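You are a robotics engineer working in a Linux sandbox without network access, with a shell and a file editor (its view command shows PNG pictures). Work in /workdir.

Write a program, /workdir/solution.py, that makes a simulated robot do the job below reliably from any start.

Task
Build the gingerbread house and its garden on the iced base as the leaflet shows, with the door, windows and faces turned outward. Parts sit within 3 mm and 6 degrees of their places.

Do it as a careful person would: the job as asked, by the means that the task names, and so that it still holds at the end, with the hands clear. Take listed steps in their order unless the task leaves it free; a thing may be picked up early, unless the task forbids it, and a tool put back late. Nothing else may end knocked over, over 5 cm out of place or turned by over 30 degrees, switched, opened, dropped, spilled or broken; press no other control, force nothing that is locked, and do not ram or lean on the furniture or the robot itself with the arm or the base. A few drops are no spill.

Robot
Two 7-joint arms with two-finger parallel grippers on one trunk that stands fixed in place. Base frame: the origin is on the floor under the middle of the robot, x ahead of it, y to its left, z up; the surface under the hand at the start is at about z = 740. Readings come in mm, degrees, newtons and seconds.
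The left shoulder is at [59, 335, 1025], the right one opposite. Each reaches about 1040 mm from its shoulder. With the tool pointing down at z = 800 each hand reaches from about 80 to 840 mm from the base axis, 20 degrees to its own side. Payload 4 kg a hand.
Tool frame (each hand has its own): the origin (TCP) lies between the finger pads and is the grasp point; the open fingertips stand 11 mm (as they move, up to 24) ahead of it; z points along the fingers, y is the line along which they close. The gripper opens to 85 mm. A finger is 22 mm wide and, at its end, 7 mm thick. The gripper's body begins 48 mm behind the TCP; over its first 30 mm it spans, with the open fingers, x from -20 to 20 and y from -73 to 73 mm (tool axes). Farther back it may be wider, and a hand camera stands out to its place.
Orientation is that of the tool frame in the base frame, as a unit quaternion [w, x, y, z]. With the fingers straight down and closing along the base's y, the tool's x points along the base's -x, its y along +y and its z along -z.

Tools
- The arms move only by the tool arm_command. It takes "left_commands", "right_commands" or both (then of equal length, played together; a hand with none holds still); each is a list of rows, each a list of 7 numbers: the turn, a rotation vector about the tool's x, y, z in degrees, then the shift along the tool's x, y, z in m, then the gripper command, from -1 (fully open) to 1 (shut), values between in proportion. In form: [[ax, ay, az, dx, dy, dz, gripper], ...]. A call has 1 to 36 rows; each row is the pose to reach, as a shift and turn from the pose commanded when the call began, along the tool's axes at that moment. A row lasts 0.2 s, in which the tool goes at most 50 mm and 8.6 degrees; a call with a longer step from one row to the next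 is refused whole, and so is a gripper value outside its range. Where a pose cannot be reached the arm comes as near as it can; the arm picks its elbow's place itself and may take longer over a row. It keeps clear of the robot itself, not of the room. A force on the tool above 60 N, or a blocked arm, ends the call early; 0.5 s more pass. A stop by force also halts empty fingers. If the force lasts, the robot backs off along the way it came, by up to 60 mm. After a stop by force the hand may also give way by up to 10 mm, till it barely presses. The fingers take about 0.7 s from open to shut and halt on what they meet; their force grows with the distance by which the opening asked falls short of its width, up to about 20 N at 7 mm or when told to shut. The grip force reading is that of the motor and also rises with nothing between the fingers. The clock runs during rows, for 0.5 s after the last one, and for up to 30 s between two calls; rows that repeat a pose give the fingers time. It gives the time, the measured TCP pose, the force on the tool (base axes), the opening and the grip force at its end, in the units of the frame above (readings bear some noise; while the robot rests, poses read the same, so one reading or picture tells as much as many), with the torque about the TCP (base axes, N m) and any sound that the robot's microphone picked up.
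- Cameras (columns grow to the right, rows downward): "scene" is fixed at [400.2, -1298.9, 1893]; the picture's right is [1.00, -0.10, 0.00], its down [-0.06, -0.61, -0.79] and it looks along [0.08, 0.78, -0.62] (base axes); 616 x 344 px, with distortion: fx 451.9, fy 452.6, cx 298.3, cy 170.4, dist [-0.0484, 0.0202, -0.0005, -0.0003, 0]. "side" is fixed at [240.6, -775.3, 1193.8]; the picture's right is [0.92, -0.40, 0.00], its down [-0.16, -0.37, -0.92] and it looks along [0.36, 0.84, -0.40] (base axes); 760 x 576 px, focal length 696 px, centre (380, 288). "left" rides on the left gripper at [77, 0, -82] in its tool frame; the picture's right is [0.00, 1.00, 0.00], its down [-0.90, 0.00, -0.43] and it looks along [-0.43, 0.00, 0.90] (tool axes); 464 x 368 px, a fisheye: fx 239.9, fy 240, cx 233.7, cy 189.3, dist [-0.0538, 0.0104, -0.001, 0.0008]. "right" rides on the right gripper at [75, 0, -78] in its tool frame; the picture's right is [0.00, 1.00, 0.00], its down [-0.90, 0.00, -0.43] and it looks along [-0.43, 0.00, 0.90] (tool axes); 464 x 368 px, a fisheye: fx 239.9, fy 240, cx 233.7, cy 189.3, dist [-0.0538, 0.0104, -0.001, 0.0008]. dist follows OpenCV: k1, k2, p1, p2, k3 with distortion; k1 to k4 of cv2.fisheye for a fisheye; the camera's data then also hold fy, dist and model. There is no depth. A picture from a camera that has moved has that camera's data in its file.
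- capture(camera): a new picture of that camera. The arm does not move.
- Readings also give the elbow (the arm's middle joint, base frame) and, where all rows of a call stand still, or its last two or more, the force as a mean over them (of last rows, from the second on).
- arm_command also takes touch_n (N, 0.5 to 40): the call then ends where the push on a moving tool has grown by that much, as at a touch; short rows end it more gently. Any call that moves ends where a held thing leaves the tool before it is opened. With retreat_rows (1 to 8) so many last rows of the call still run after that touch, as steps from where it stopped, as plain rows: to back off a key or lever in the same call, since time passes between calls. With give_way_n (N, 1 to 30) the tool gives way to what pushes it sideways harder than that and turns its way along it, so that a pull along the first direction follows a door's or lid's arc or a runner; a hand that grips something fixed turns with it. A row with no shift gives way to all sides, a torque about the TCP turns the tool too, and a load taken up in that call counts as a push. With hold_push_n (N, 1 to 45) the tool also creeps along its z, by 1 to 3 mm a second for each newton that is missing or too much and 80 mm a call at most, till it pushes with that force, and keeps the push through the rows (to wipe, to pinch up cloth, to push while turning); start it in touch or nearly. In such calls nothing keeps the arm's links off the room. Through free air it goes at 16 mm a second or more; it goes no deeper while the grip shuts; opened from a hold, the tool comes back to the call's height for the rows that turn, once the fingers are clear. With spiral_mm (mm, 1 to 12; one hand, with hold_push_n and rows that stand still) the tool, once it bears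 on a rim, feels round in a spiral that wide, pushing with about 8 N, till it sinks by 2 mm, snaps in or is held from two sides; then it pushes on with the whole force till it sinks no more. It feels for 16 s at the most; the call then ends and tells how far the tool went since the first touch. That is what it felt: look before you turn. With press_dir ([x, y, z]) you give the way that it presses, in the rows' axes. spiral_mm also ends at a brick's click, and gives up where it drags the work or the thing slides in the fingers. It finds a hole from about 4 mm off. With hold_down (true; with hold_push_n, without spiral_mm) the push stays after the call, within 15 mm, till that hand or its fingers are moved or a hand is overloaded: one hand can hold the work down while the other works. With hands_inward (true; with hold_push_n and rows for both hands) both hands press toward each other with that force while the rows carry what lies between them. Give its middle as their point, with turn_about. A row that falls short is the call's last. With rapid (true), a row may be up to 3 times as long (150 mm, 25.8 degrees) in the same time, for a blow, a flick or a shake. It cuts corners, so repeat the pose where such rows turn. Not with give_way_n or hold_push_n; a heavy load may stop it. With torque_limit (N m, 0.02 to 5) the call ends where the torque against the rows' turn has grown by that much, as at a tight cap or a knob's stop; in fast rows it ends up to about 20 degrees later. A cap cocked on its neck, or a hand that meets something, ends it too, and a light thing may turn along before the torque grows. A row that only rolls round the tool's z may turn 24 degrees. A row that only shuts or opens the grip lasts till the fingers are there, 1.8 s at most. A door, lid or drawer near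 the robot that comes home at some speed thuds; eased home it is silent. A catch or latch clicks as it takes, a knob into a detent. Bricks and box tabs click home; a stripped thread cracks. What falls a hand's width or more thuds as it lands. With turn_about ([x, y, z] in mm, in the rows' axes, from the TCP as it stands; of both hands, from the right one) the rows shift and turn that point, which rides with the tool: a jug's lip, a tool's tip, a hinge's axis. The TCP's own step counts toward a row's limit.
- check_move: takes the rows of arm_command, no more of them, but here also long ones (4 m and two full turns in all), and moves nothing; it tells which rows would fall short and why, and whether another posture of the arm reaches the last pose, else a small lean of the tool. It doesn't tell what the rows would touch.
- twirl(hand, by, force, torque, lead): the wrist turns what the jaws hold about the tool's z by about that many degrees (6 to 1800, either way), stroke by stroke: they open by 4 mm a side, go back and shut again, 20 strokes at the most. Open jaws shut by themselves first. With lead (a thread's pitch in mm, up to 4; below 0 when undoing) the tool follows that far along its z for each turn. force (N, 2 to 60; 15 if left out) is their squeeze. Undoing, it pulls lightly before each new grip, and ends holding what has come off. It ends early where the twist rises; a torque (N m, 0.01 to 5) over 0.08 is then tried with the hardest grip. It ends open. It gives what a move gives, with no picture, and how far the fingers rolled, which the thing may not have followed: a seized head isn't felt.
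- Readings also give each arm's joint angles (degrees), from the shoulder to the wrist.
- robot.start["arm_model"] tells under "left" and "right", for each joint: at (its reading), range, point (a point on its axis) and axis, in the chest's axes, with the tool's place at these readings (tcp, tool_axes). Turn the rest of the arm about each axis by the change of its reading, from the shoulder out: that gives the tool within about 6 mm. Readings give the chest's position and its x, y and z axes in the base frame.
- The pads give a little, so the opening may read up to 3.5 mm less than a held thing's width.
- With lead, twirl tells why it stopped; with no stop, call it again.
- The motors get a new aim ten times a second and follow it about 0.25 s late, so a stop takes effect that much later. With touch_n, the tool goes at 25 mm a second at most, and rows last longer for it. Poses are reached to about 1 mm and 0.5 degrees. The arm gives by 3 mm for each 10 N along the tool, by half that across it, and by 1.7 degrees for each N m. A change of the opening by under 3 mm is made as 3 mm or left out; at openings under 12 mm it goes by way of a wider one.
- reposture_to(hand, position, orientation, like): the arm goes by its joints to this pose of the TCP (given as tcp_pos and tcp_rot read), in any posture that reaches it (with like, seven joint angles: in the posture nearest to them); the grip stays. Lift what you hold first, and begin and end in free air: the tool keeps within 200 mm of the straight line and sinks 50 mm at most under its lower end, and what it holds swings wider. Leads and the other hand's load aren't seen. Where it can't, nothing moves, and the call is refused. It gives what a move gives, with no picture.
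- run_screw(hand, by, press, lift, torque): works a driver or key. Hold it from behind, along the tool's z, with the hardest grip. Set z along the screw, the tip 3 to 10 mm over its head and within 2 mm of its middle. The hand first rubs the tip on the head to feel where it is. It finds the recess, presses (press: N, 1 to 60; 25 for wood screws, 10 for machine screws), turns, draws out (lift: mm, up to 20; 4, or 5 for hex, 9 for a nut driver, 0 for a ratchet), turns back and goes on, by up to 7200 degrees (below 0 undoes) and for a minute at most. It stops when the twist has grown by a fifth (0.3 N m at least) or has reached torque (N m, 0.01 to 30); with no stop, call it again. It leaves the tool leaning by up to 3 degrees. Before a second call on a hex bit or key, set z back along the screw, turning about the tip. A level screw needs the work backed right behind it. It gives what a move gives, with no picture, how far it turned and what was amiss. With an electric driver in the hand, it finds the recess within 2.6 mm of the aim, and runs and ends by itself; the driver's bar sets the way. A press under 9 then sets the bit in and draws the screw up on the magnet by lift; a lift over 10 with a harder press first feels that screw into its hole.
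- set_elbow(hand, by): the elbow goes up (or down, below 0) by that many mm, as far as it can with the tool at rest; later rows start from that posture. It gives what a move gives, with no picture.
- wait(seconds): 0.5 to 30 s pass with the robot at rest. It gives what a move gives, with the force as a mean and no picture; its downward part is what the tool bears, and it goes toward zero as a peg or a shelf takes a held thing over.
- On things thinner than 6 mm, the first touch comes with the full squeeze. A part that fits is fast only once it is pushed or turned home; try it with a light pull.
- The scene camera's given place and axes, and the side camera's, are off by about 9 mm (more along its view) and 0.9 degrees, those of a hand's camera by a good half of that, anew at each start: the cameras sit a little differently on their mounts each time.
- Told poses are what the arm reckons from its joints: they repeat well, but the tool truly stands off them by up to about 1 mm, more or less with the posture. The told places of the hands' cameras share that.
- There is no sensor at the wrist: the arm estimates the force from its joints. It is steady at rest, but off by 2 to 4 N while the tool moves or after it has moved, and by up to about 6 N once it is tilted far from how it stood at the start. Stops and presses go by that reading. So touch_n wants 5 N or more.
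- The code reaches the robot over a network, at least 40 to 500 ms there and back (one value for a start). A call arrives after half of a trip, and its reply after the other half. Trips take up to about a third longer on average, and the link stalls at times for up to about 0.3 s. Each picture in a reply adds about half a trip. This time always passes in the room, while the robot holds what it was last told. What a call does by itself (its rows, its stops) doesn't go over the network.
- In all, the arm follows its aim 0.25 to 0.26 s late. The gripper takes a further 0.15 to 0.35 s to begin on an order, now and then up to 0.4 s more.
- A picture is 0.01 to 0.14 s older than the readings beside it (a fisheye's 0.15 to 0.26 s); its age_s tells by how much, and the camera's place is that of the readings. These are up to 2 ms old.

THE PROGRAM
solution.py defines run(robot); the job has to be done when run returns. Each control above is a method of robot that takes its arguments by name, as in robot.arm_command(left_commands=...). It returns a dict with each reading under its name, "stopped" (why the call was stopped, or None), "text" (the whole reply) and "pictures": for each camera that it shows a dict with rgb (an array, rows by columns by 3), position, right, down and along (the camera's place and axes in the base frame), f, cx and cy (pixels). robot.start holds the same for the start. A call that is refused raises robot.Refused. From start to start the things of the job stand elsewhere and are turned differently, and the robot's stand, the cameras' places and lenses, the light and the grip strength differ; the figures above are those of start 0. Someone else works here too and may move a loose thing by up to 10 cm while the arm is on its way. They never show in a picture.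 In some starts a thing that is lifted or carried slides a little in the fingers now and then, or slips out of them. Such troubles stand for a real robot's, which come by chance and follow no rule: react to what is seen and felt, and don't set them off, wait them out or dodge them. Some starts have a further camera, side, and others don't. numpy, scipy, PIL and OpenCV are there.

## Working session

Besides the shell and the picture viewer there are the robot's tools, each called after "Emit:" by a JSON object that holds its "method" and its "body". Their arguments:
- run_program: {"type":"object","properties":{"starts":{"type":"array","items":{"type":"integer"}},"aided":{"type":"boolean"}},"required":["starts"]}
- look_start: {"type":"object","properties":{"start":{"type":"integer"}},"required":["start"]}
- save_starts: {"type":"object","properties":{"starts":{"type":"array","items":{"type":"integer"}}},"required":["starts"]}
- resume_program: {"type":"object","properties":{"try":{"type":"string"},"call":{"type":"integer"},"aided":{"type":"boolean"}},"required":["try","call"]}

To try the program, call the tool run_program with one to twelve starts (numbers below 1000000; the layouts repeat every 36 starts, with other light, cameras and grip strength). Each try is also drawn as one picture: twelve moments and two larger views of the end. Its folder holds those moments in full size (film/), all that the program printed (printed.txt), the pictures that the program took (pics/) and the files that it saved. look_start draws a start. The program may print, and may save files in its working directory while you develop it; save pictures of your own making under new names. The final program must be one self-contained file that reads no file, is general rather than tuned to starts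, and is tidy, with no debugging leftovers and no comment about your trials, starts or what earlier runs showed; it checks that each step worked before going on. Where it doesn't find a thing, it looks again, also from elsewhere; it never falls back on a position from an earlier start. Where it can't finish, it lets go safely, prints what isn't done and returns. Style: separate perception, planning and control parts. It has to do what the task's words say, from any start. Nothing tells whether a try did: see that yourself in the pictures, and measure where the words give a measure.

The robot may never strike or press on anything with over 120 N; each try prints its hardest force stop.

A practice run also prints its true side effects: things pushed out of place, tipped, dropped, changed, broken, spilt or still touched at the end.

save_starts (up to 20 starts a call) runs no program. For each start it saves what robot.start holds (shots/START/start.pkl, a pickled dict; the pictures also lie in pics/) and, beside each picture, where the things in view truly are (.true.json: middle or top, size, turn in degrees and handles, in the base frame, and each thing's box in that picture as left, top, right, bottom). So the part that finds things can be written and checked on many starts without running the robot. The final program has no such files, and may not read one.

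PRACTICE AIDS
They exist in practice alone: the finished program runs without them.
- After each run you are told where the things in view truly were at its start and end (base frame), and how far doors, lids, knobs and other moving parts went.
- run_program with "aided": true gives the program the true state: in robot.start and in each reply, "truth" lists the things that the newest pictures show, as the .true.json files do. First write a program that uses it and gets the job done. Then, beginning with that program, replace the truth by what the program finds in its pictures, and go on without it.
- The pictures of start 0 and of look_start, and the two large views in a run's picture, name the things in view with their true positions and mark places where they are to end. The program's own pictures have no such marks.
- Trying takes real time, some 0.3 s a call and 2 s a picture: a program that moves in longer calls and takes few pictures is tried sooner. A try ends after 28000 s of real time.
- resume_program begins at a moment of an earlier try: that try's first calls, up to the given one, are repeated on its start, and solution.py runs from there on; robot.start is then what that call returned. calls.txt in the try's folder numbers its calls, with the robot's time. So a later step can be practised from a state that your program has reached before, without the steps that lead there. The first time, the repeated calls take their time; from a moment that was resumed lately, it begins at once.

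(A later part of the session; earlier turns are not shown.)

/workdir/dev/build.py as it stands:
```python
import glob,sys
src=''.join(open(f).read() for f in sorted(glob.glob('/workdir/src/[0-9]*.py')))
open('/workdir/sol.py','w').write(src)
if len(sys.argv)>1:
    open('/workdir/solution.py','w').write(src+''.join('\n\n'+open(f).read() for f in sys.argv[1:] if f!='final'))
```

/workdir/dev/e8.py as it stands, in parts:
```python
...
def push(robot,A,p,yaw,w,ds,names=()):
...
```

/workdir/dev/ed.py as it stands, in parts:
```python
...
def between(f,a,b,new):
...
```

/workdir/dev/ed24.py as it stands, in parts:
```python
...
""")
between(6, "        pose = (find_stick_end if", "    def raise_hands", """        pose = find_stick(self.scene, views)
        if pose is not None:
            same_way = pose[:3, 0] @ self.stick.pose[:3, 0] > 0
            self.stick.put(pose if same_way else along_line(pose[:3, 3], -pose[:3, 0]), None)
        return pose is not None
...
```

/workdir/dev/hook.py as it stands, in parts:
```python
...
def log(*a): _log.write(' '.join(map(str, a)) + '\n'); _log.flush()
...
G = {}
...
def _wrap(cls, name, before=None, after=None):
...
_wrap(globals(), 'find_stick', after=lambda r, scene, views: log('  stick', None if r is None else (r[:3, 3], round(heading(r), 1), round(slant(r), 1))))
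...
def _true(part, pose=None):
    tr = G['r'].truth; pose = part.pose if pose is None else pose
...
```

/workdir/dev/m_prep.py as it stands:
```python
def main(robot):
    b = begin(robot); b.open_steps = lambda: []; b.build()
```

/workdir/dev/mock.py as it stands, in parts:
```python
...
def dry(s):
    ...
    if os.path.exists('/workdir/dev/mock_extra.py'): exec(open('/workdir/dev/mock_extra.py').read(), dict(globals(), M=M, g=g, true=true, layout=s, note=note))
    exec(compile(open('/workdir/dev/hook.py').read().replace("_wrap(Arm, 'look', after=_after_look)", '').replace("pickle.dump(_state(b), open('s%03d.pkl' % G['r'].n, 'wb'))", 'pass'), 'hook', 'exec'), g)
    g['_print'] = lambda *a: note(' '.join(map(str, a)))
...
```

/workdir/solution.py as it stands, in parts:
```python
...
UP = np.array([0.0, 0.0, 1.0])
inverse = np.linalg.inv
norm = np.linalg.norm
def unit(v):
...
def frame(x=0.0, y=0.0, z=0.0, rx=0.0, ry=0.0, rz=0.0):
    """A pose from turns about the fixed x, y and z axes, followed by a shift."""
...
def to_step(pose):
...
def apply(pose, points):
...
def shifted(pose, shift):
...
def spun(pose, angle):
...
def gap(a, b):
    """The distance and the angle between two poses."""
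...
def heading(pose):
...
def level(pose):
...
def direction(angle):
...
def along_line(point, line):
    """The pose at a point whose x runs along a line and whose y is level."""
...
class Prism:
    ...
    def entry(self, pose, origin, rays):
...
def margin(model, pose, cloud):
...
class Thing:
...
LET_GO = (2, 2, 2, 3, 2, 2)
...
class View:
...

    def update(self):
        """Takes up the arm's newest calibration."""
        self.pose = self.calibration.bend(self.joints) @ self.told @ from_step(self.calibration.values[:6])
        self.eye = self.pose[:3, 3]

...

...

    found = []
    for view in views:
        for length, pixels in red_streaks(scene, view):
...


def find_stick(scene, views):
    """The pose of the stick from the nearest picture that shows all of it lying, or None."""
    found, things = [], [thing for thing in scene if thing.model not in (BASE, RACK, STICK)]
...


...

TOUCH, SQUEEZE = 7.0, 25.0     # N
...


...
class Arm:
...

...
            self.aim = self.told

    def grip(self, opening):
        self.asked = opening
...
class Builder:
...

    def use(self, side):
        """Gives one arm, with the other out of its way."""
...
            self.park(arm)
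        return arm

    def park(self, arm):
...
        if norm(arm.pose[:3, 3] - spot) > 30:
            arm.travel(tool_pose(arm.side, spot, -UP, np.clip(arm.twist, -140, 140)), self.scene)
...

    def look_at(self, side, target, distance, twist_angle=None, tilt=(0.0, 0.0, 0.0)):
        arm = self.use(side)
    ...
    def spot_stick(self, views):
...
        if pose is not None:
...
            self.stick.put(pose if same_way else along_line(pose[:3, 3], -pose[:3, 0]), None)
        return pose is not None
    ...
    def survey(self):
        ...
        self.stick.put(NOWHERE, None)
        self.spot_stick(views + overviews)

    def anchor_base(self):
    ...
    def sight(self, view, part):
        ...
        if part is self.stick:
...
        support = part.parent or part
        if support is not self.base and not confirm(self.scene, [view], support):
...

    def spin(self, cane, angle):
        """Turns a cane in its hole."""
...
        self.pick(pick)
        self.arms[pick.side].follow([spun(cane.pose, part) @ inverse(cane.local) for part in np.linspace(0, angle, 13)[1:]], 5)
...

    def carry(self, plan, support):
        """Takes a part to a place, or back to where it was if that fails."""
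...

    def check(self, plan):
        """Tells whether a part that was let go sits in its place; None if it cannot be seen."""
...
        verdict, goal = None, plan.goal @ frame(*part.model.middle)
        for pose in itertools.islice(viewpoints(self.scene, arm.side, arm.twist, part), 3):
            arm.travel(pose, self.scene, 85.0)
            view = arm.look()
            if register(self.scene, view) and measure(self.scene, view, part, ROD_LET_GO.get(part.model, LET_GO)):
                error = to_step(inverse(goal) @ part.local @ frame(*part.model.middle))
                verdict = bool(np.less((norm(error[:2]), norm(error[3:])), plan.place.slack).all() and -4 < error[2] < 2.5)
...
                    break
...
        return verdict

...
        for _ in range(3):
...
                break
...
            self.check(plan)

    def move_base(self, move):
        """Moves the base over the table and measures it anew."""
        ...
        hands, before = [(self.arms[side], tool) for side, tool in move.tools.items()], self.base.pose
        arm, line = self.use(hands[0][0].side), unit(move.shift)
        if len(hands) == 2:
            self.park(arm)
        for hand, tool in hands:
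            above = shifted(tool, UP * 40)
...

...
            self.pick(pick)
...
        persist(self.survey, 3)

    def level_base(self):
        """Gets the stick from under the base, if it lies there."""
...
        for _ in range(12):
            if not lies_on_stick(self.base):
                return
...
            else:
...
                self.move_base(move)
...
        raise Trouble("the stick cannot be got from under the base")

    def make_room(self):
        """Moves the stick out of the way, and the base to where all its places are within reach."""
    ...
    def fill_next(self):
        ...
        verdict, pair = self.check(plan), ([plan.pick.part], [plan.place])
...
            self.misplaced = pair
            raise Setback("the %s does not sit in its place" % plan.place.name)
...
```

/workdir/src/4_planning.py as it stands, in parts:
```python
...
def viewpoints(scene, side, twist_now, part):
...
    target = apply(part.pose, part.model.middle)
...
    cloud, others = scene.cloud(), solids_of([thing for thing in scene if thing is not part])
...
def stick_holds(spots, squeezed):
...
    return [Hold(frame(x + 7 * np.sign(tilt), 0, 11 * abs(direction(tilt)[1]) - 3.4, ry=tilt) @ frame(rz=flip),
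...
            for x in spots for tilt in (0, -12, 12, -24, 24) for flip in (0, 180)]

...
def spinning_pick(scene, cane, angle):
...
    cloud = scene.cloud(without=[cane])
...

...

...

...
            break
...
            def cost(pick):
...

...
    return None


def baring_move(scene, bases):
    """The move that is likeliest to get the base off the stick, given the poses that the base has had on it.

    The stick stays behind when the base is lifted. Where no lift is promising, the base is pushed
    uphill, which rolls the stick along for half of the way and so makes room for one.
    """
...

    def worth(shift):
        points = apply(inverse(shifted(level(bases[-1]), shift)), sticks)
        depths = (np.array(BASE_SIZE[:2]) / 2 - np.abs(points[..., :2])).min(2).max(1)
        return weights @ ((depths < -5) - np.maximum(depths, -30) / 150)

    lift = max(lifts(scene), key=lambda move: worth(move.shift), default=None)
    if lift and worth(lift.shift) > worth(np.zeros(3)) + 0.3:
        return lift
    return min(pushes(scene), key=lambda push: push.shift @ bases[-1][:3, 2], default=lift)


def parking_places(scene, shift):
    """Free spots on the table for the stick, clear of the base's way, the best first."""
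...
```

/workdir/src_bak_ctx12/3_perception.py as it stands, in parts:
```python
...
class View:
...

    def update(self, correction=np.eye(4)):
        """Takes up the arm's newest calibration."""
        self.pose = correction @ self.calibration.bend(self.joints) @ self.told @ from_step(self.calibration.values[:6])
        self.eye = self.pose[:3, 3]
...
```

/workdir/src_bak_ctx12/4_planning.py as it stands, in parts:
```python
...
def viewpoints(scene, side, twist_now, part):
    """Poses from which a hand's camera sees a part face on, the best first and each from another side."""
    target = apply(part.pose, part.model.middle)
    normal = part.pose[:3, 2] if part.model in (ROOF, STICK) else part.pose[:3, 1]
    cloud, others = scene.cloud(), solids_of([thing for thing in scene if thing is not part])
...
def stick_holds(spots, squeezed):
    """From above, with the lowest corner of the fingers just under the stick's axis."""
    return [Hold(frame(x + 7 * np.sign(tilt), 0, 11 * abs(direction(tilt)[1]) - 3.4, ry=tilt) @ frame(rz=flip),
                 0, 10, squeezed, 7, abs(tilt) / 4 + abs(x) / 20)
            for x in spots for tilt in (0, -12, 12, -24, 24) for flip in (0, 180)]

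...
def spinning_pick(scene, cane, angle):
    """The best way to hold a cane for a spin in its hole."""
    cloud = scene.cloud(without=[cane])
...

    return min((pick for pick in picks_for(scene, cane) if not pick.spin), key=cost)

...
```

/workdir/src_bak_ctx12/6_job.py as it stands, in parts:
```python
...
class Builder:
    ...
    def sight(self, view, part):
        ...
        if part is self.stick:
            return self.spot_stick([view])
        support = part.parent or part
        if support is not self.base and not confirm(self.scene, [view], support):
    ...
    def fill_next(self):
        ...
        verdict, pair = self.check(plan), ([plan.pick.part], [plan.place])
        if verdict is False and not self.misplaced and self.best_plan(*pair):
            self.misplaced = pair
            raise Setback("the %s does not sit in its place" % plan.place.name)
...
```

```bash
cd /workdir && cp -r src src_bak_ctx12 && grep -n "worth(lift.shift)" src/4_planning.py && cat > dev/ed34.py <<'EOF'
from dev.ed import *
# ---- perception
sub(3, '''    def update(self, correction=np.eye(4)):''', '''    def update(self):''')
sub(3, '''        self.pose = correction @ self.calibration.bend''', '''        self.pose = self.calibration.bend''')
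sub(3, '''def find_stick(scene, views):
''', '''def find_trapped_stick(scene, views):
    """The pose of the stick from the longest streak that comes out from under the base, with x toward its free end, or None."""
    def outside(point):
        return margin(BASE, scene["base"].pose, point[None])

    found = []
    for view in views:
        for length, pixels in red_streaks(scene, view):
            inner, outer = sorted(view.at_height(pixels, TABLE_Z + STICK_RADIUS), key=outside)
            if 45 < length < 1.1 * STICK_LENGTH and outside(inner) < 25 and outside(outer) > 5:
                found.append((length, along_line(outer, outer - inner) @ frame(-STICK_LENGTH / 2)))
    return max(found, key=lambda entry: entry[0], default=(0, None))[1]


def find_stick(scene, views):
''')
# ---- planning
sub(4, '''0, 10, squeezed, 7, abs(tilt) / 4 + abs(x) / 20)
''', '''0, 10, squeezed, 7, abs(tilt) / 4 + abs(x) / 20 + 3 * (x * direction(flip)[0] > 30))
''')
sub(4, '''    """From above, with the lowest corner of the fingers just under the stick's axis."""''',
       '''    """From above, with the lowest corner of the fingers just under the stick's axis. Best with an end under the camera."""''')
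between(4, "def baring_move", "def parking_places", '''def drawing_pull(scene):
    """A pick of the stick's free end and the pull that draws it from under the base, or None."""
    stick, base = scene["peppermint stick"], scene["base"]
    cloud = scene.cloud(without=[stick, base])
    for pull in np.outer(range(20, 110, 10), stick.pose[:3, 0]):
        pose = shifted(stick.pose, pull)
        if margin(STICK, pose, cloud) < 5 or stick_axis(pose)[:, 0].min() < NEAR_EDGE:
            break
        if margin(BASE, base.pose, stick_axis(pose)) > 20:
            def cost(pick):
                tools = shifted(pick.tool(0), pull)[None]
                return pick.cost + strain_cost(pick.side, tools) + crowding_cost(tools, pick.hold.wide, cloud)

            pick = min(picks_for(scene, stick), key=cost, default=None)
            return (pick, pull) if pick and cost(pick) < np.inf else None
    return None


def baring_move(scene, bases):
    """The move that is likeliest to get the base off the stick, given the poses that the base has had on it.

    The stick stays behind when the base is lifted. Where no lift is promising, the base is pushed
    uphill, which rolls the stick along for half of the way and so makes room for one.
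    """
    seen = scene["peppermint stick"].pose
    sticks, weights = (stick_axis(seen)[None], np.ones(1)) if in_work_area(seen[:3, 3]) else hidden_sticks(bases)

    def worth(shift):
        points = apply(inverse(shifted(level(bases[-1]), shift)), sticks)
        depths = (np.array(BASE_SIZE[:2]) / 2 - np.abs(points[..., :2])).min(2).max(1)
        return weights @ ((depths < -5) - np.maximum(depths, -30) / 150)

    lift = max(lifts(scene), key=lambda move: worth(move.shift), default=None)
    if lift and worth(lift.shift) > worth(np.zeros(3)) + 0.3:
        return lift
    return min(pushes(scene), key=lambda push: push.shift @ bases[-1][:3, 2], default=lift)


''')
sub(4, '''    """The best way to hold a cane for a spin in its hole."""''', '''    """The best way to hold a cane for a spin in its hole, or None."""''')
sub(4, '''    return min((pick for pick in picks_for(scene, cane) if not pick.spin), key=cost)''',
       '''    return min((pick for pick in picks_for(scene, cane) if not pick.spin), key=cost, default=None)''')
sub(4, '''    normal = part.pose[:3, 2] if part.model in (ROOF, STICK) else part.pose[:3, 1]''',
       '''    normal = part.pose[:3, 2] if part.model in (ROOF, STICK, CANE) else part.pose[:3, 1]''')
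sub(4, '''    """Poses from which a hand's camera sees a part face on, the best first and each from another side."""''',
       '''    """Poses from which a hand's camera sees a cookie face on or a rod from above, the best first and each from another side."""''')
# ---- control
sub(5, '''    def grip(self, opening):''', '''    def reset_posture(self):
        """Brings an elbow that has swung inward or over the shoulder back to the outside. The hand must be in free air."""
        angles = self.read("joint angles")
        if angles[1] < 5 or angles[2] > 30:
            with contextlib.suppress(self.robot.Refused):
                self.readings.update(self.robot.reposture_to(hand=self.side, position=self.read("tcp_pos"), orientation=self.read("tcp_rot"),
                                                             like=[*USUAL_POSTURE, angles[6]]))
            self.aim = self.told

    def grip(self, opening):''')
sub(5, '''TOUCH, SQUEEZE = 7.0, 25.0     # N
''', '''TOUCH, SQUEEZE = 7.0, 25.0     # N
USUAL_POSTURE = (15.0, 25.0, -20.0, 80.0, 10.0, 80.0)
''')
# ---- job
between(6, "    def use(self, side):", "    def look_at(", '''    def use(self, side):
        """Gives one arm, with the other out of its way."""
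        arm = self.arms[side]
        self.park(arm.other)
        if arm.read("joint angles")[1] < 0:
            self.park(arm)
        return arm

    def park(self, arm):
        spot = np.array([440.0, 620.0 * arm.sign, 1070.0])
        if norm(arm.pose[:3, 3] - spot) > 30:
            arm.travel(tool_pose(arm.side, spot, -UP, np.clip(arm.twist, -140, 140)), self.scene)
        if not arm.load:
            arm.reset_posture()

''')
sub(6, '''        if arm.read("joint angles")[1] < 0:
''', '''        if arm.read("joint angles")[1] < 0 and not arm.load:
''')
sub(6, '''        pose = find_stick(self.scene, views)
        if pose is not None:
            same_way = pose[:3, 0] @ self.stick.pose[:3, 0] > 0
''', '''        trapped = lies_on_stick(self.base)
        pose = (find_trapped_stick if trapped else find_stick)(self.scene, views)
        if pose is not None:
            same_way = trapped or pose[:3, 0] @ self.stick.pose[:3, 0] > 0
''')
sub(6, '''        if not lies_on_stick(self.base):
            self.spot_stick(views + overviews)
''', '''        self.spot_stick(views + overviews)
''')
sub(6, '''            return self.spot_stick([view])
''', '''            return lies_on_stick(self.base) or self.spot_stick([view])
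''')
between(6, "    def spin(self, cane, angle):", "    def carry(", '''    def spin(self, cane, angle):
        """Turns a cane in its hole."""
        pick, support = spinning_pick(self.scene, cane, angle), cane.parent
        if pick is None:
            raise Setback("the %s cannot be turned" % cane.name)
        self.pick(pick)
        self.arms[pick.side].follow([spun(cane.pose, part) @ inverse(cane.local) for part in np.linspace(0, angle, 13)[1:]], 5)
        self.let_go(pick, support)

''')
between(6, "    def check(self, plan):", "    def move_base(", '''    def check(self, plan):
        """Tells whether a part that was let go sits in its place; None if it cannot be seen."""
        arm, part, before = self.use(plan.pick.side), plan.pick.part, self.base.pose
        part.put(before @ plan.goal, self.base)
        verdict, goal = None, plan.goal @ frame(*part.model.middle)
        for pose in itertools.islice(viewpoints(self.scene, arm.side, arm.twist, part), 3):
            arm.travel(pose, self.scene, 85.0)
            view = arm.look()
            if register(self.scene, view) and measure(self.scene, view, part, ROD_LET_GO.get(part.model, LET_GO)):
                error = to_step(inverse(goal) @ part.local @ frame(*part.model.middle))
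                verdict = bool(np.less((norm(error[:2]), norm(error[3:])), plan.place.slack).all() and -4 < error[2] < 2.5)
                if verdict or part.model in ROD_LET_GO:
                    break
        if max(gap(before, self.base.pose)) < 3:      # so small a change is the arm's error rather than the base's
            self.base.put(before, None)
        return verdict

    def turn_true(self, plan):
        """Turns a cane that has been set until its hook points the right way."""
        for _ in range(3):
            angle = heading(plan.goal @ inverse(plan.pick.part.local))
            if abs(angle) < 2.5:
                break
            with contextlib.suppress(Setback):
                self.spin(plan.pick.part, angle)
            self.check(plan)

''')
sub(6, '''        arm, line = self.use(hands[0][0].side), unit(move.shift)
''', '''        arm, line = self.use(hands[0][0].side), unit(move.shift)
        if len(hands) == 2:
            self.park(arm)
''')
between(6, "    def level_base(self):", "    def make_room(", '''    def draw_out(self, pick, pull):
        """Draws the stick from under the base by its free end."""
        with contextlib.suppress(Setback):
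            self.pick(pick)
            self.arms[pick.side].shift([pull], 5, touch_n=3 * TOUCH)
            self.let_go(pick, None)
        persist(self.survey, 3)

    def level_base(self):
        """Gets the stick from under the base, if it lies there."""
        poses, pulls = [], 0
        for _ in range(12):
            if not lies_on_stick(self.base):
                return
            if pulls < 3 and (drawing := drawing_pull(self.scene)):
                self.draw_out(*drawing)
                poses, pulls = [], pulls + 1
            else:
                move = baring_move(self.scene, poses + [before := self.base.pose])
                self.move_base(move)
                poses = poses + [before] if len(move.tools) == 2 else []
        raise Trouble("the stick cannot be got from under the base")

''')
sub(6, '''        if verdict is False and not self.misplaced and self.best_plan(*pair):
''', '''        if verdict and plan.place.model is CANE:
            self.turn_true(plan)
        if verdict is False and plan.place.model is not STICK and not self.misplaced and self.best_plan(*pair):
''')
EOF
python -m dev.ed34 && python - <<'EOF'
s=open('/workdir/dev/hook.py').read()
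s=s.replace("def _true(part","""_wrap(globals(), 'find_trapped_stick', after=lambda r, scene, views: log('  trapped', None if r is None else (r[:3, 3], round(heading(r), 1)), [(t['centre'], t['yaw']) for t in G['r'].truth if 'stick' in t['name']]))
_wrap(Arm, 'reset_posture', before=lambda a: G.update(j0=(G['r'].n, list(a.read('joint angles')))), after=lambda r, a: G['r'].n > G['j0'][0] and log('REPOSTURE', a.side, G['j0'], a.read('joint angles'), a.told[:3, 3]))
_wrap(Builder, 'spin', before=lambda b, c, angle: log('SPIN', c.name, round(angle, 1)))
_wrap(Builder, 'draw_out', before=lambda b, p, pull: log('PULL', pull.round()))
def _true(part""",1)
open('/workdir/dev/hook.py','w').write(s)
EOF
python dev/build.py && python dev/build.py dev/hook.py dev/m_prep.py && python -c "import ast;ast.parse(open('solution.py').read())" && sed -n '/^def make_cane/,/^def make_stick/p' src/2_kit.py
```

```text
544:    if lift and worth(lift.shift) > worth(np.zeros(3)) + 0.3:
def make_cane():
    """Origin where the stem enters its hole; the hook points along x. Only the hook's stripes are always alike."""
    rounded_tip = (0, 2 - TAB_DEPTH)
    path = [(x, 0, z) for x, z in [rounded_tip, (0, HOOK[2])] + arc(HOOK[0], HOOK[2], 10.7, 160, -20, 10)]
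    colours = [RED | PALE] + [RED, RED, PALE, PALE] * 3
    rods, features = [rod(a, b, 3.9, colour) for a, b, colour in zip(path, path[1:], colours)], Features()
    for piece in rods[1:]:
        features += piece.features(1.5, ~RED if piece.colour == RED else BROWN | TAN, False)
    for k, angle in enumerate(range(140, 0, -40)):
        joint = frame(*HOOK, ry=-angle) @ frame(10.7)
        features += Features([(3.9 * d, np.cross(UP, d), UP * (-1) ** (k + 1), d, d) for d in map(direction, range(0, 360, 15))],
                             [(EDGE, RED, PALE | DARK)] * 24).moved(joint)
    return Model(rods, features)


def make_stick():
```

```bash
cd /workdir && python - <<'EOF'
from dev.ed import *
sub(4, '''    return min((pick for pick in picks_for(scene, cane) if not pick.spin), key=cost, default=None)''',
       '''    return min((pick for pick in picks_for(scene, cane) if not pick.spin and cost(pick) < np.inf), key=cost, default=None)''')
EOF
python dev/build.py && python dev/build.py dev/hook.py dev/m_prep.py && cat dev/plan.py | head -40
```

```text
from dev.rv import *
def fullscene(s):
    """true scene with leaflet, tilted base from the start pictures"""
    p=f'/workdir/shots/{s}/scene.pkl'
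    sc=truescene(s); T=truth(s)
    if not os.path.exists(p):
        st=pickle.load(open(f'shots/{s}/start.pkl','rb')); C=cals(st)
        vs=[mkview(st['pictures'][h],st,h,C) for h in ('left','right')]
        L=sc.add(Thing('leaflet',LEAFLET,NOWHERE)); locate(sc,vs,L); B=sc['base'].pose
        if named(T,'base')[0]['tilt']:
            n=sum((sc.fit([v],sc['base'],(15,15,8,4,4,3),(14,8,5,3,2)).change@B)[:3,2] for v in vs); n=unit(n)
            t=named(T,'base')[0]; B=turned(shifted(B,(0,0,t['centre'][2]-748)),unit(np.cross(UP,n))*t['tilt'],B[:3,3])
        pickle.dump((L.pose,B),open(p,'wb'))
    Lp,B=pickle.load(open(p,'rb')); sc.add(Thing('leaflet',LEAFLET,Lp)); sc['base'].local=B
    st=named(T,'stick'); sc['stick'].local=frame(*st[0]['centre'],rz=st[0]['yaw']+90) if st else NOWHERE
    return sc
def planview(sc,title,extra=()):
    im=np.full((400,560,3),110,np.uint8); P=lambda p:(int(280-p[1]/2),int(400-(p[0]-150)/2))
    for t in sc:
        col={BASE:(255,255,255),RACK:(230,200,100),ROOF:(150,80,20),STICK:(255,0,0),LEAFLET:(180,180,255)}.get(t.model,(90,40,0))
        for p in apply(t.pose,t.model.cloud): cv2.circle(im,P(p),2,col,-1)
    B=sc['base'].pose
    for f in apply(B,SLOTS.features.vectors[:,0]): cv2.circle(im,P(f),1,(0,0,0),-1)
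    if slant(B)>.5: cv2.arrowedLine(im,P(B[:3,3]),P(B[:3,3]+unit(B[:3,2]*(1,1,0))*120),(0,0,255),2)
    for pts,c in extra: cv2.polylines(im,[np.array([P(p) for p in pts])],True,c,2)
    cv2.line(im,P((250,560)),P((250,-560)),(0,0,0),1); cv2.putText(im,title,(3,20),0,0.7,(255,255,0),2)
    return im
if __name__=='__main__':
    import sys
    ims=[]
    for s in map(int,sys.argv[1:]):
        sc=fullscene(s); ims.append(planview(sc,'%d t%.0f'%(s,slant(sc['base'].pose))))
    sv('a',grid(ims,3))
```

Emit:
{"method": "run_program", "body": {"starts": [108,112,120,125,128], "aided": true}}

```text
start 108: the program ran to its end; ended at 1229 s after 464 calls; force stops 0; side effects: none; picture: runs/060_start108/film.png
truly, at the start (base frame, mm): iced gingerbread base middle [510.0, 38.0, 755.0], turned 178.0 degrees; gingerbread wall middle [612.0, 354.0, 783.0], turned -87.0 degrees; gingerbread wall middle [660.0, 357.0, 783.0], turned -87.0 degrees; gingerbread door gable middle [708.0, 359.0, 813.0], turned -87.0 degrees; gingerbread window gable middle [755.0, 362.0, 813.0], turned -87.0 degrees; gingerbread fence middle [620.0, -184.0, 770.0], turned -93.0 degrees; gingerbread fence middle [614.0, -288.0, 770.0], turned -93.0 degrees; gingerbread man middle [686.0, -169.0, 787.0], turned -93.0 degrees; snowman cookie middle [682.0, -244.0, 781.0], turned -93.0 degrees; forked tree cookie middle [750.0, -191.0, 790.0], turned -93.0 degrees; pointed tree cookie middle [744.0, -295.0, 794.0], turned -93.0 degrees; gingerbread roof middle [371.0, 241.0, 753.0], turned 89.0 degrees; candy cane middle [658.0, -323.0, 784.0], turned -93.0 degrees; gingerbread roof middle [403.0, -272.0, 753.0], turned -164.0 degrees; candy cane middle [698.0,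 -325.0, 784.0], turned -93.0 degrees; candle holder middle [547.0, -595.0, 766.0], turned -90.0 degrees
truly, at the end (base frame, mm): iced gingerbread base middle [438.0, -21.0, 748.0], turned 175.0 degrees; gingerbread wall middle [612.0, 354.0, 783.0], turned -87.0 degrees; gingerbread wall middle [660.0, 357.0, 783.0], turned -87.0 degrees; gingerbread door gable middle [708.0, 359.0, 813.0], turned -87.0 degrees; gingerbread window gable middle [755.0, 362.0, 813.0], turned -87.0 degrees; gingerbread fence middle [620.0, -184.0, 770.0], turned -93.0 degrees; gingerbread fence middle [614.0, -288.0, 770.0], turned -93.0 degrees; gingerbread man middle [686.0, -169.0, 787.0], turned -93.0 degrees; snowman cookie middle [682.0, -244.0, 781.0], turned -93.0 degrees; forked tree cookie middle [750.0, -191.0, 790.0], turned -93.0 degrees; pointed tree cookie middle [744.0, -295.0, 794.0], turned -93.0 degrees; gingerbread roof middle [371.0, 241.0, 753.0], turned 89.0 degrees; candy cane middle [658.0, -323.0, 784.0], turned -93.0 degrees; gingerbread roof middle [403.0, -272.0, 753.0], turned -164.0 degrees; candy cane middle [698.0, -325.0, 784.0], turned -93.0 degrees; peppermint stick middle [716.0, 3.0, 745.0], turned -180.0 degrees
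Setback: the left arm falls short.

start 112: the program ran to its end; ended at 434 s after 161 calls; force stops 0; side effects: none; picture: runs/060_start112/film.png
truly, at the start (base frame, mm): iced gingerbread base middle [507.0, 30.0, 754.0], turned -178.0 degrees; gingerbread wall middle [657.0, 327.0, 783.0], turned -86.0 degrees; gingerbread wall middle [705.0, 330.0, 783.0], turned -86.0 degrees; gingerbread door gable middle [753.0, 334.0, 813.0], turned -86.0 degrees; gingerbread window gable middle [801.0, 337.0, 813.0], turned -86.0 degrees; gingerbread fence middle [640.0, -193.0, 770.0], turned -75.0 degrees; gingerbread fence middle [667.0, -293.0, 770.0], turned -75.0 degrees; gingerbread man middle [698.0, -159.0, 787.0], turned -75.0 degrees; snowman cookie middle [717.0, -231.0, 781.0], turned -75.0 degrees; forked tree cookie middle [766.0, -160.0, 790.0], turned -75.0 degrees; pointed tree cookie middle [792.0, -260.0, 794.0], turned -75.0 degrees; gingerbread roof middle [498.0, 423.0, 753.0], turned -111.0 degrees; candy cane middle [718.0, -313.0, 784.0], turned -75.0 degrees; gingerbread roof middle [485.0, -286.0, 753.0], turned 145.0 degrees; candy cane middle [757.0, -303.0, 784.0], turned -75.0 degrees; peppermint stick middle [481.0, 162.0, 745.0], turned 153.0 degrees
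truly, at the end (base frame, mm): iced gingerbread base middle [463.0, 67.0, 748.0], turned 161.0 degrees; gingerbread wall middle [657.0, 327.0, 783.0], turned -86.0 degrees; gingerbread wall middle [705.0, 330.0, 783.0], turned -86.0 degrees; gingerbread door gable middle [753.0, 334.0, 813.0], turned -86.0 degrees; gingerbread window gable middle [801.0, 337.0, 813.0], turned -86.0 degrees; gingerbread fence middle [640.0, -193.0, 770.0], turned -75.0 degrees; gingerbread fence middle [667.0, -293.0, 770.0], turned -75.0 degrees; gingerbread man middle [698.0, -159.0, 787.0], turned -75.0 degrees; snowman cookie middle [717.0, -231.0, 781.0], turned -75.0 degrees; forked tree cookie middle [766.0, -160.0, 790.0], turned -75.0 degrees; pointed tree cookie middle [792.0, -260.0, 794.0], turned -75.0 degrees; gingerbread roof middle [498.0, 423.0, 753.0], turned -111.0 degrees; candy cane middle [718.0, -313.0, 784.0], turned -75.0 degrees; gingerbread roof middle [485.0, -286.0, 753.0], turned 145.0 degrees; candy cane middle [757.0, -303.0, 784.0], turned -75.0 degrees; peppermint stick middle [364.0, -159.0, 745.0], turned 45.0 degrees

start 120: the program ran to its end; ended at 642 s after 239 calls; force stops 0; side effects: none; picture: runs/060_start120/film.png
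truly, at the start (base frame, mm): iced gingerbread base middle [554.0, 72.0, 756.0], turned -99.0 degrees; gingerbread wall middle [598.0, 386.0, 783.0], turned -92.0 degrees; gingerbread wall middle [646.0, 384.0, 783.0], turned -92.0 degrees; gingerbread door gable middle [694.0, 382.0, 813.0], turned -92.0 degrees; gingerbread window gable middle [742.0, 381.0, 813.0], turned -92.0 degrees; gingerbread fence middle [618.0, -200.0, 770.0], turned -83.0 degrees; gingerbread fence middle [631.0, -304.0, 770.0], turned -83.0 degrees; gingerbread man middle [680.0, -175.0, 787.0], turned -83.0 degrees; snowman cookie middle [690.0, -249.0, 781.0], turned -83.0 degrees; forked tree cookie middle [747.0, -184.0, 790.0], turned -83.0 degrees; pointed tree cookie middle [760.0, -288.0, 794.0], turned -83.0 degrees; gingerbread roof middle [434.0, 357.0, 753.0], turned -101.0 degrees; candy cane middle [679.0, -330.0, 784.0], turned -83.0 degrees; gingerbread roof middle [417.0, -205.0, 753.0], turned -88.0 degrees; candy cane middle [719.0, -325.0, 784.0], turned -83.0 degrees; wall cookie rack middle [670.0, 371.0, 749.0], turned -92.0 degrees
truly, at the end (base frame, mm): iced gingerbread base middle [445.0, 80.0, 748.0], turned -78.0 degrees; gingerbread wall middle [598.0, 386.0, 783.0], turned -92.0 degrees; gingerbread wall middle [646.0, 384.0, 783.0], turned -92.0 degrees; gingerbread door gable middle [694.0, 383.0, 813.0], turned -92.0 degrees; gingerbread window gable middle [742.0, 381.0, 813.0], turned -92.0 degrees; gingerbread fence middle [618.0, -200.0, 770.0], turned -83.0 degrees; gingerbread fence middle [631.0, -304.0, 770.0], turned -83.0 degrees; gingerbread man middle [680.0, -175.0, 787.0], turned -83.0 degrees; snowman cookie middle [690.0,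 -249.0, 781.0], turned -83.0 degrees; forked tree cookie middle [747.0, -184.0, 790.0], turned -83.0 degrees; pointed tree cookie middle [760.0, -288.0, 794.0], turned -83.0 degrees; gingerbread roof middle [434.0, 357.0, 753.0], turned -101.0 degrees; candy cane middle [679.0, -330.0, 784.0], turned -83.0 degrees; gingerbread roof middle [417.0, -205.0, 753.0], turned -88.0 degrees; candy cane middle [719.0, -325.0, 784.0], turned -83.0 degrees; peppermint stick middle [690.0, -1.0, 745.0], turned 0.0 degrees

start 125: the program ran to its end; ended at 696 s after 237 calls; force stops 0; side effects: none; picture: runs/060_start125/film.png
truly, at the start (base frame, mm): iced gingerbread base middle [455.0, 25.0, 755.0], turned 167.0 degrees; gingerbread wall middle [620.0, 383.0, 783.0], turned -88.0 degrees; gingerbread wall middle [668.0, 385.0, 783.0], turned -88.0 degrees; gingerbread door gable middle [716.0, 387.0, 813.0], turned -88.0 degrees; gingerbread window gable middle [764.0, 390.0, 813.0], turned -88.0 degrees; gingerbread fence middle [642.0, -264.0, 770.0], turned -74.0 degrees; gingerbread fence middle [670.0, -364.0, 770.0], turned -74.0 degrees; gingerbread man middle [699.0, -229.0, 787.0], turned -74.0 degrees; snowman cookie middle [720.0, -301.0, 781.0], turned -74.0 degrees; forked tree cookie middle [767.0, -228.0, 790.0], turned -74.0 degrees; pointed tree cookie middle [795.0, -328.0, 794.0], turned -74.0 degrees; gingerbread roof middle [482.0, 386.0, 753.0], turned -121.0 degrees; candy cane middle [723.0, -383.0, 784.0], turned -74.0 degrees; gingerbread roof middle [402.0, -226.0, 753.0], turned -80.0 degrees; candy cane middle [761.0, -372.0, 784.0], turned -74.0 degrees; garden cookie rack middle [719.0, -296.0, 749.0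], turned -74.0 degrees
truly, at the end (base frame, mm): iced gingerbread base middle [522.0, -10.0, 748.0], turned 168.0 degrees; gingerbread wall middle [620.0, 383.0, 783.0], turned -88.0 degrees; gingerbread wall middle [668.0, 385.0, 783.0], turned -88.0 degrees; gingerbread door gable middle [716.0, 387.0, 813.0], turned -88.0 degrees; gingerbread window gable middle [764.0, 390.0, 813.0], turned -88.0 degrees; gingerbread fence middle [642.0, -264.0, 770.0], turned -74.0 degrees; gingerbread fence middle [670.0, -364.0, 770.0], turned -74.0 degrees; gingerbread man middle [699.0, -229.0, 787.0], turned -74.0 degrees; snowman cookie middle [720.0, -301.0, 781.0], turned -74.0 degrees; forked tree cookie middle [767.0, -228.0, 790.0], turned -74.0 degrees; pointed tree cookie middle [795.0, -328.0, 794.0], turned -74.0 degrees; gingerbread roof middle [482.0, 386.0, 753.0], turned -121.0 degrees; candy cane middle [723.0, -383.0, 784.0], turned -74.0 degrees; gingerbread roof middle [402.0, -226.0, 753.0], turned -80.0 degrees; candy cane middle [761.0, -372.0, 784.0], turned -74.0 degrees; peppermint stick middle [441.0, 238.0, 745.0], turned 90.0 degrees
Setback: the peppermint stick has moved.

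start 128: the program ran to its end; ended at 460 s after 168 calls; force stops 0; side effects: none; picture: runs/060_start128/film.png
truly, at the start (base frame, mm): iced gingerbread base middle [469.0, 29.0, 755.0], turned -176.0 degrees; gingerbread wall middle [625.0, 292.0, 783.0], turned -90.0 degrees; gingerbread wall middle [673.0, 292.0, 783.0], turned -90.0 degrees; gingerbread door gable middle [721.0, 292.0, 813.0], turned -90.0 degrees; gingerbread window gable middle [769.0, 292.0, 813.0], turned -90.0 degrees; gingerbread fence middle [632.0, -253.0, 770.0], turned -90.0 degrees; gingerbread fence middle [632.0, -357.0, 770.0], turned -90.0 degrees; gingerbread man middle [697.0, -235.0, 787.0], turned -90.0 degrees; snowman cookie middle [697.0, -310.0, 781.0], turned -90.0 degrees; forked tree cookie middle [762.0, -253.0, 790.0], turned -90.0 degrees; pointed tree cookie middle [762.0, -357.0, 794.0], turned -90.0 degrees; gingerbread roof middle [411.0, 217.0, 753.0], turned 90.0 degrees; candy cane middle [677.0, -389.0, 784.0], turned -90.0 degrees; gingerbread roof middle [478.0, -287.0, 753.0], turned -68.0 degrees; candy cane middle [717.0, -389.0, 784.0], turned -90.0 degrees; peppermint stick middle [541.0, -44.0, 745.0], turned -178.0 degrees
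truly, at the end (base frame, mm): iced gingerbread base middle [429.0, -15.0, 748.0], turned 177.0 degrees; gingerbread wall middle [625.0, 292.0, 783.0], turned -90.0 degrees; gingerbread wall middle [673.0, 292.0, 783.0], turned -90.0 degrees; gingerbread door gable middle [721.0, 292.0, 813.0], turned -90.0 degrees; gingerbread window gable middle [769.0, 292.0, 813.0], turned -90.0 degrees; gingerbread fence middle [632.0, -253.0, 770.0], turned -90.0 degrees; gingerbread fence middle [632.0, -357.0, 770.0], turned -90.0 degrees; gingerbread man middle [697.0, -235.0, 787.0], turned -90.0 degrees; snowman cookie middle [697.0, -310.0, 781.0], turned -90.0 degrees; forked tree cookie middle [762.0, -253.0, 790.0], turned -90.0 degrees; pointed tree cookie middle [762.0, -357.0, 794.0], turned -90.0 degrees; gingerbread roof middle [411.0, 217.0, 753.0], turned 90.0 degrees; candy cane middle [677.0, -389.0, 784.0], turned -90.0 degrees; gingerbread roof middle [478.0, -287.0, 753.0], turned -68.0 degrees; candy cane middle [717.0, -389.0, 784.0], turned -90.0 degrees; peppermint stick middle [690.0, 2.0, 745.0], turned -180.0 degrees
```

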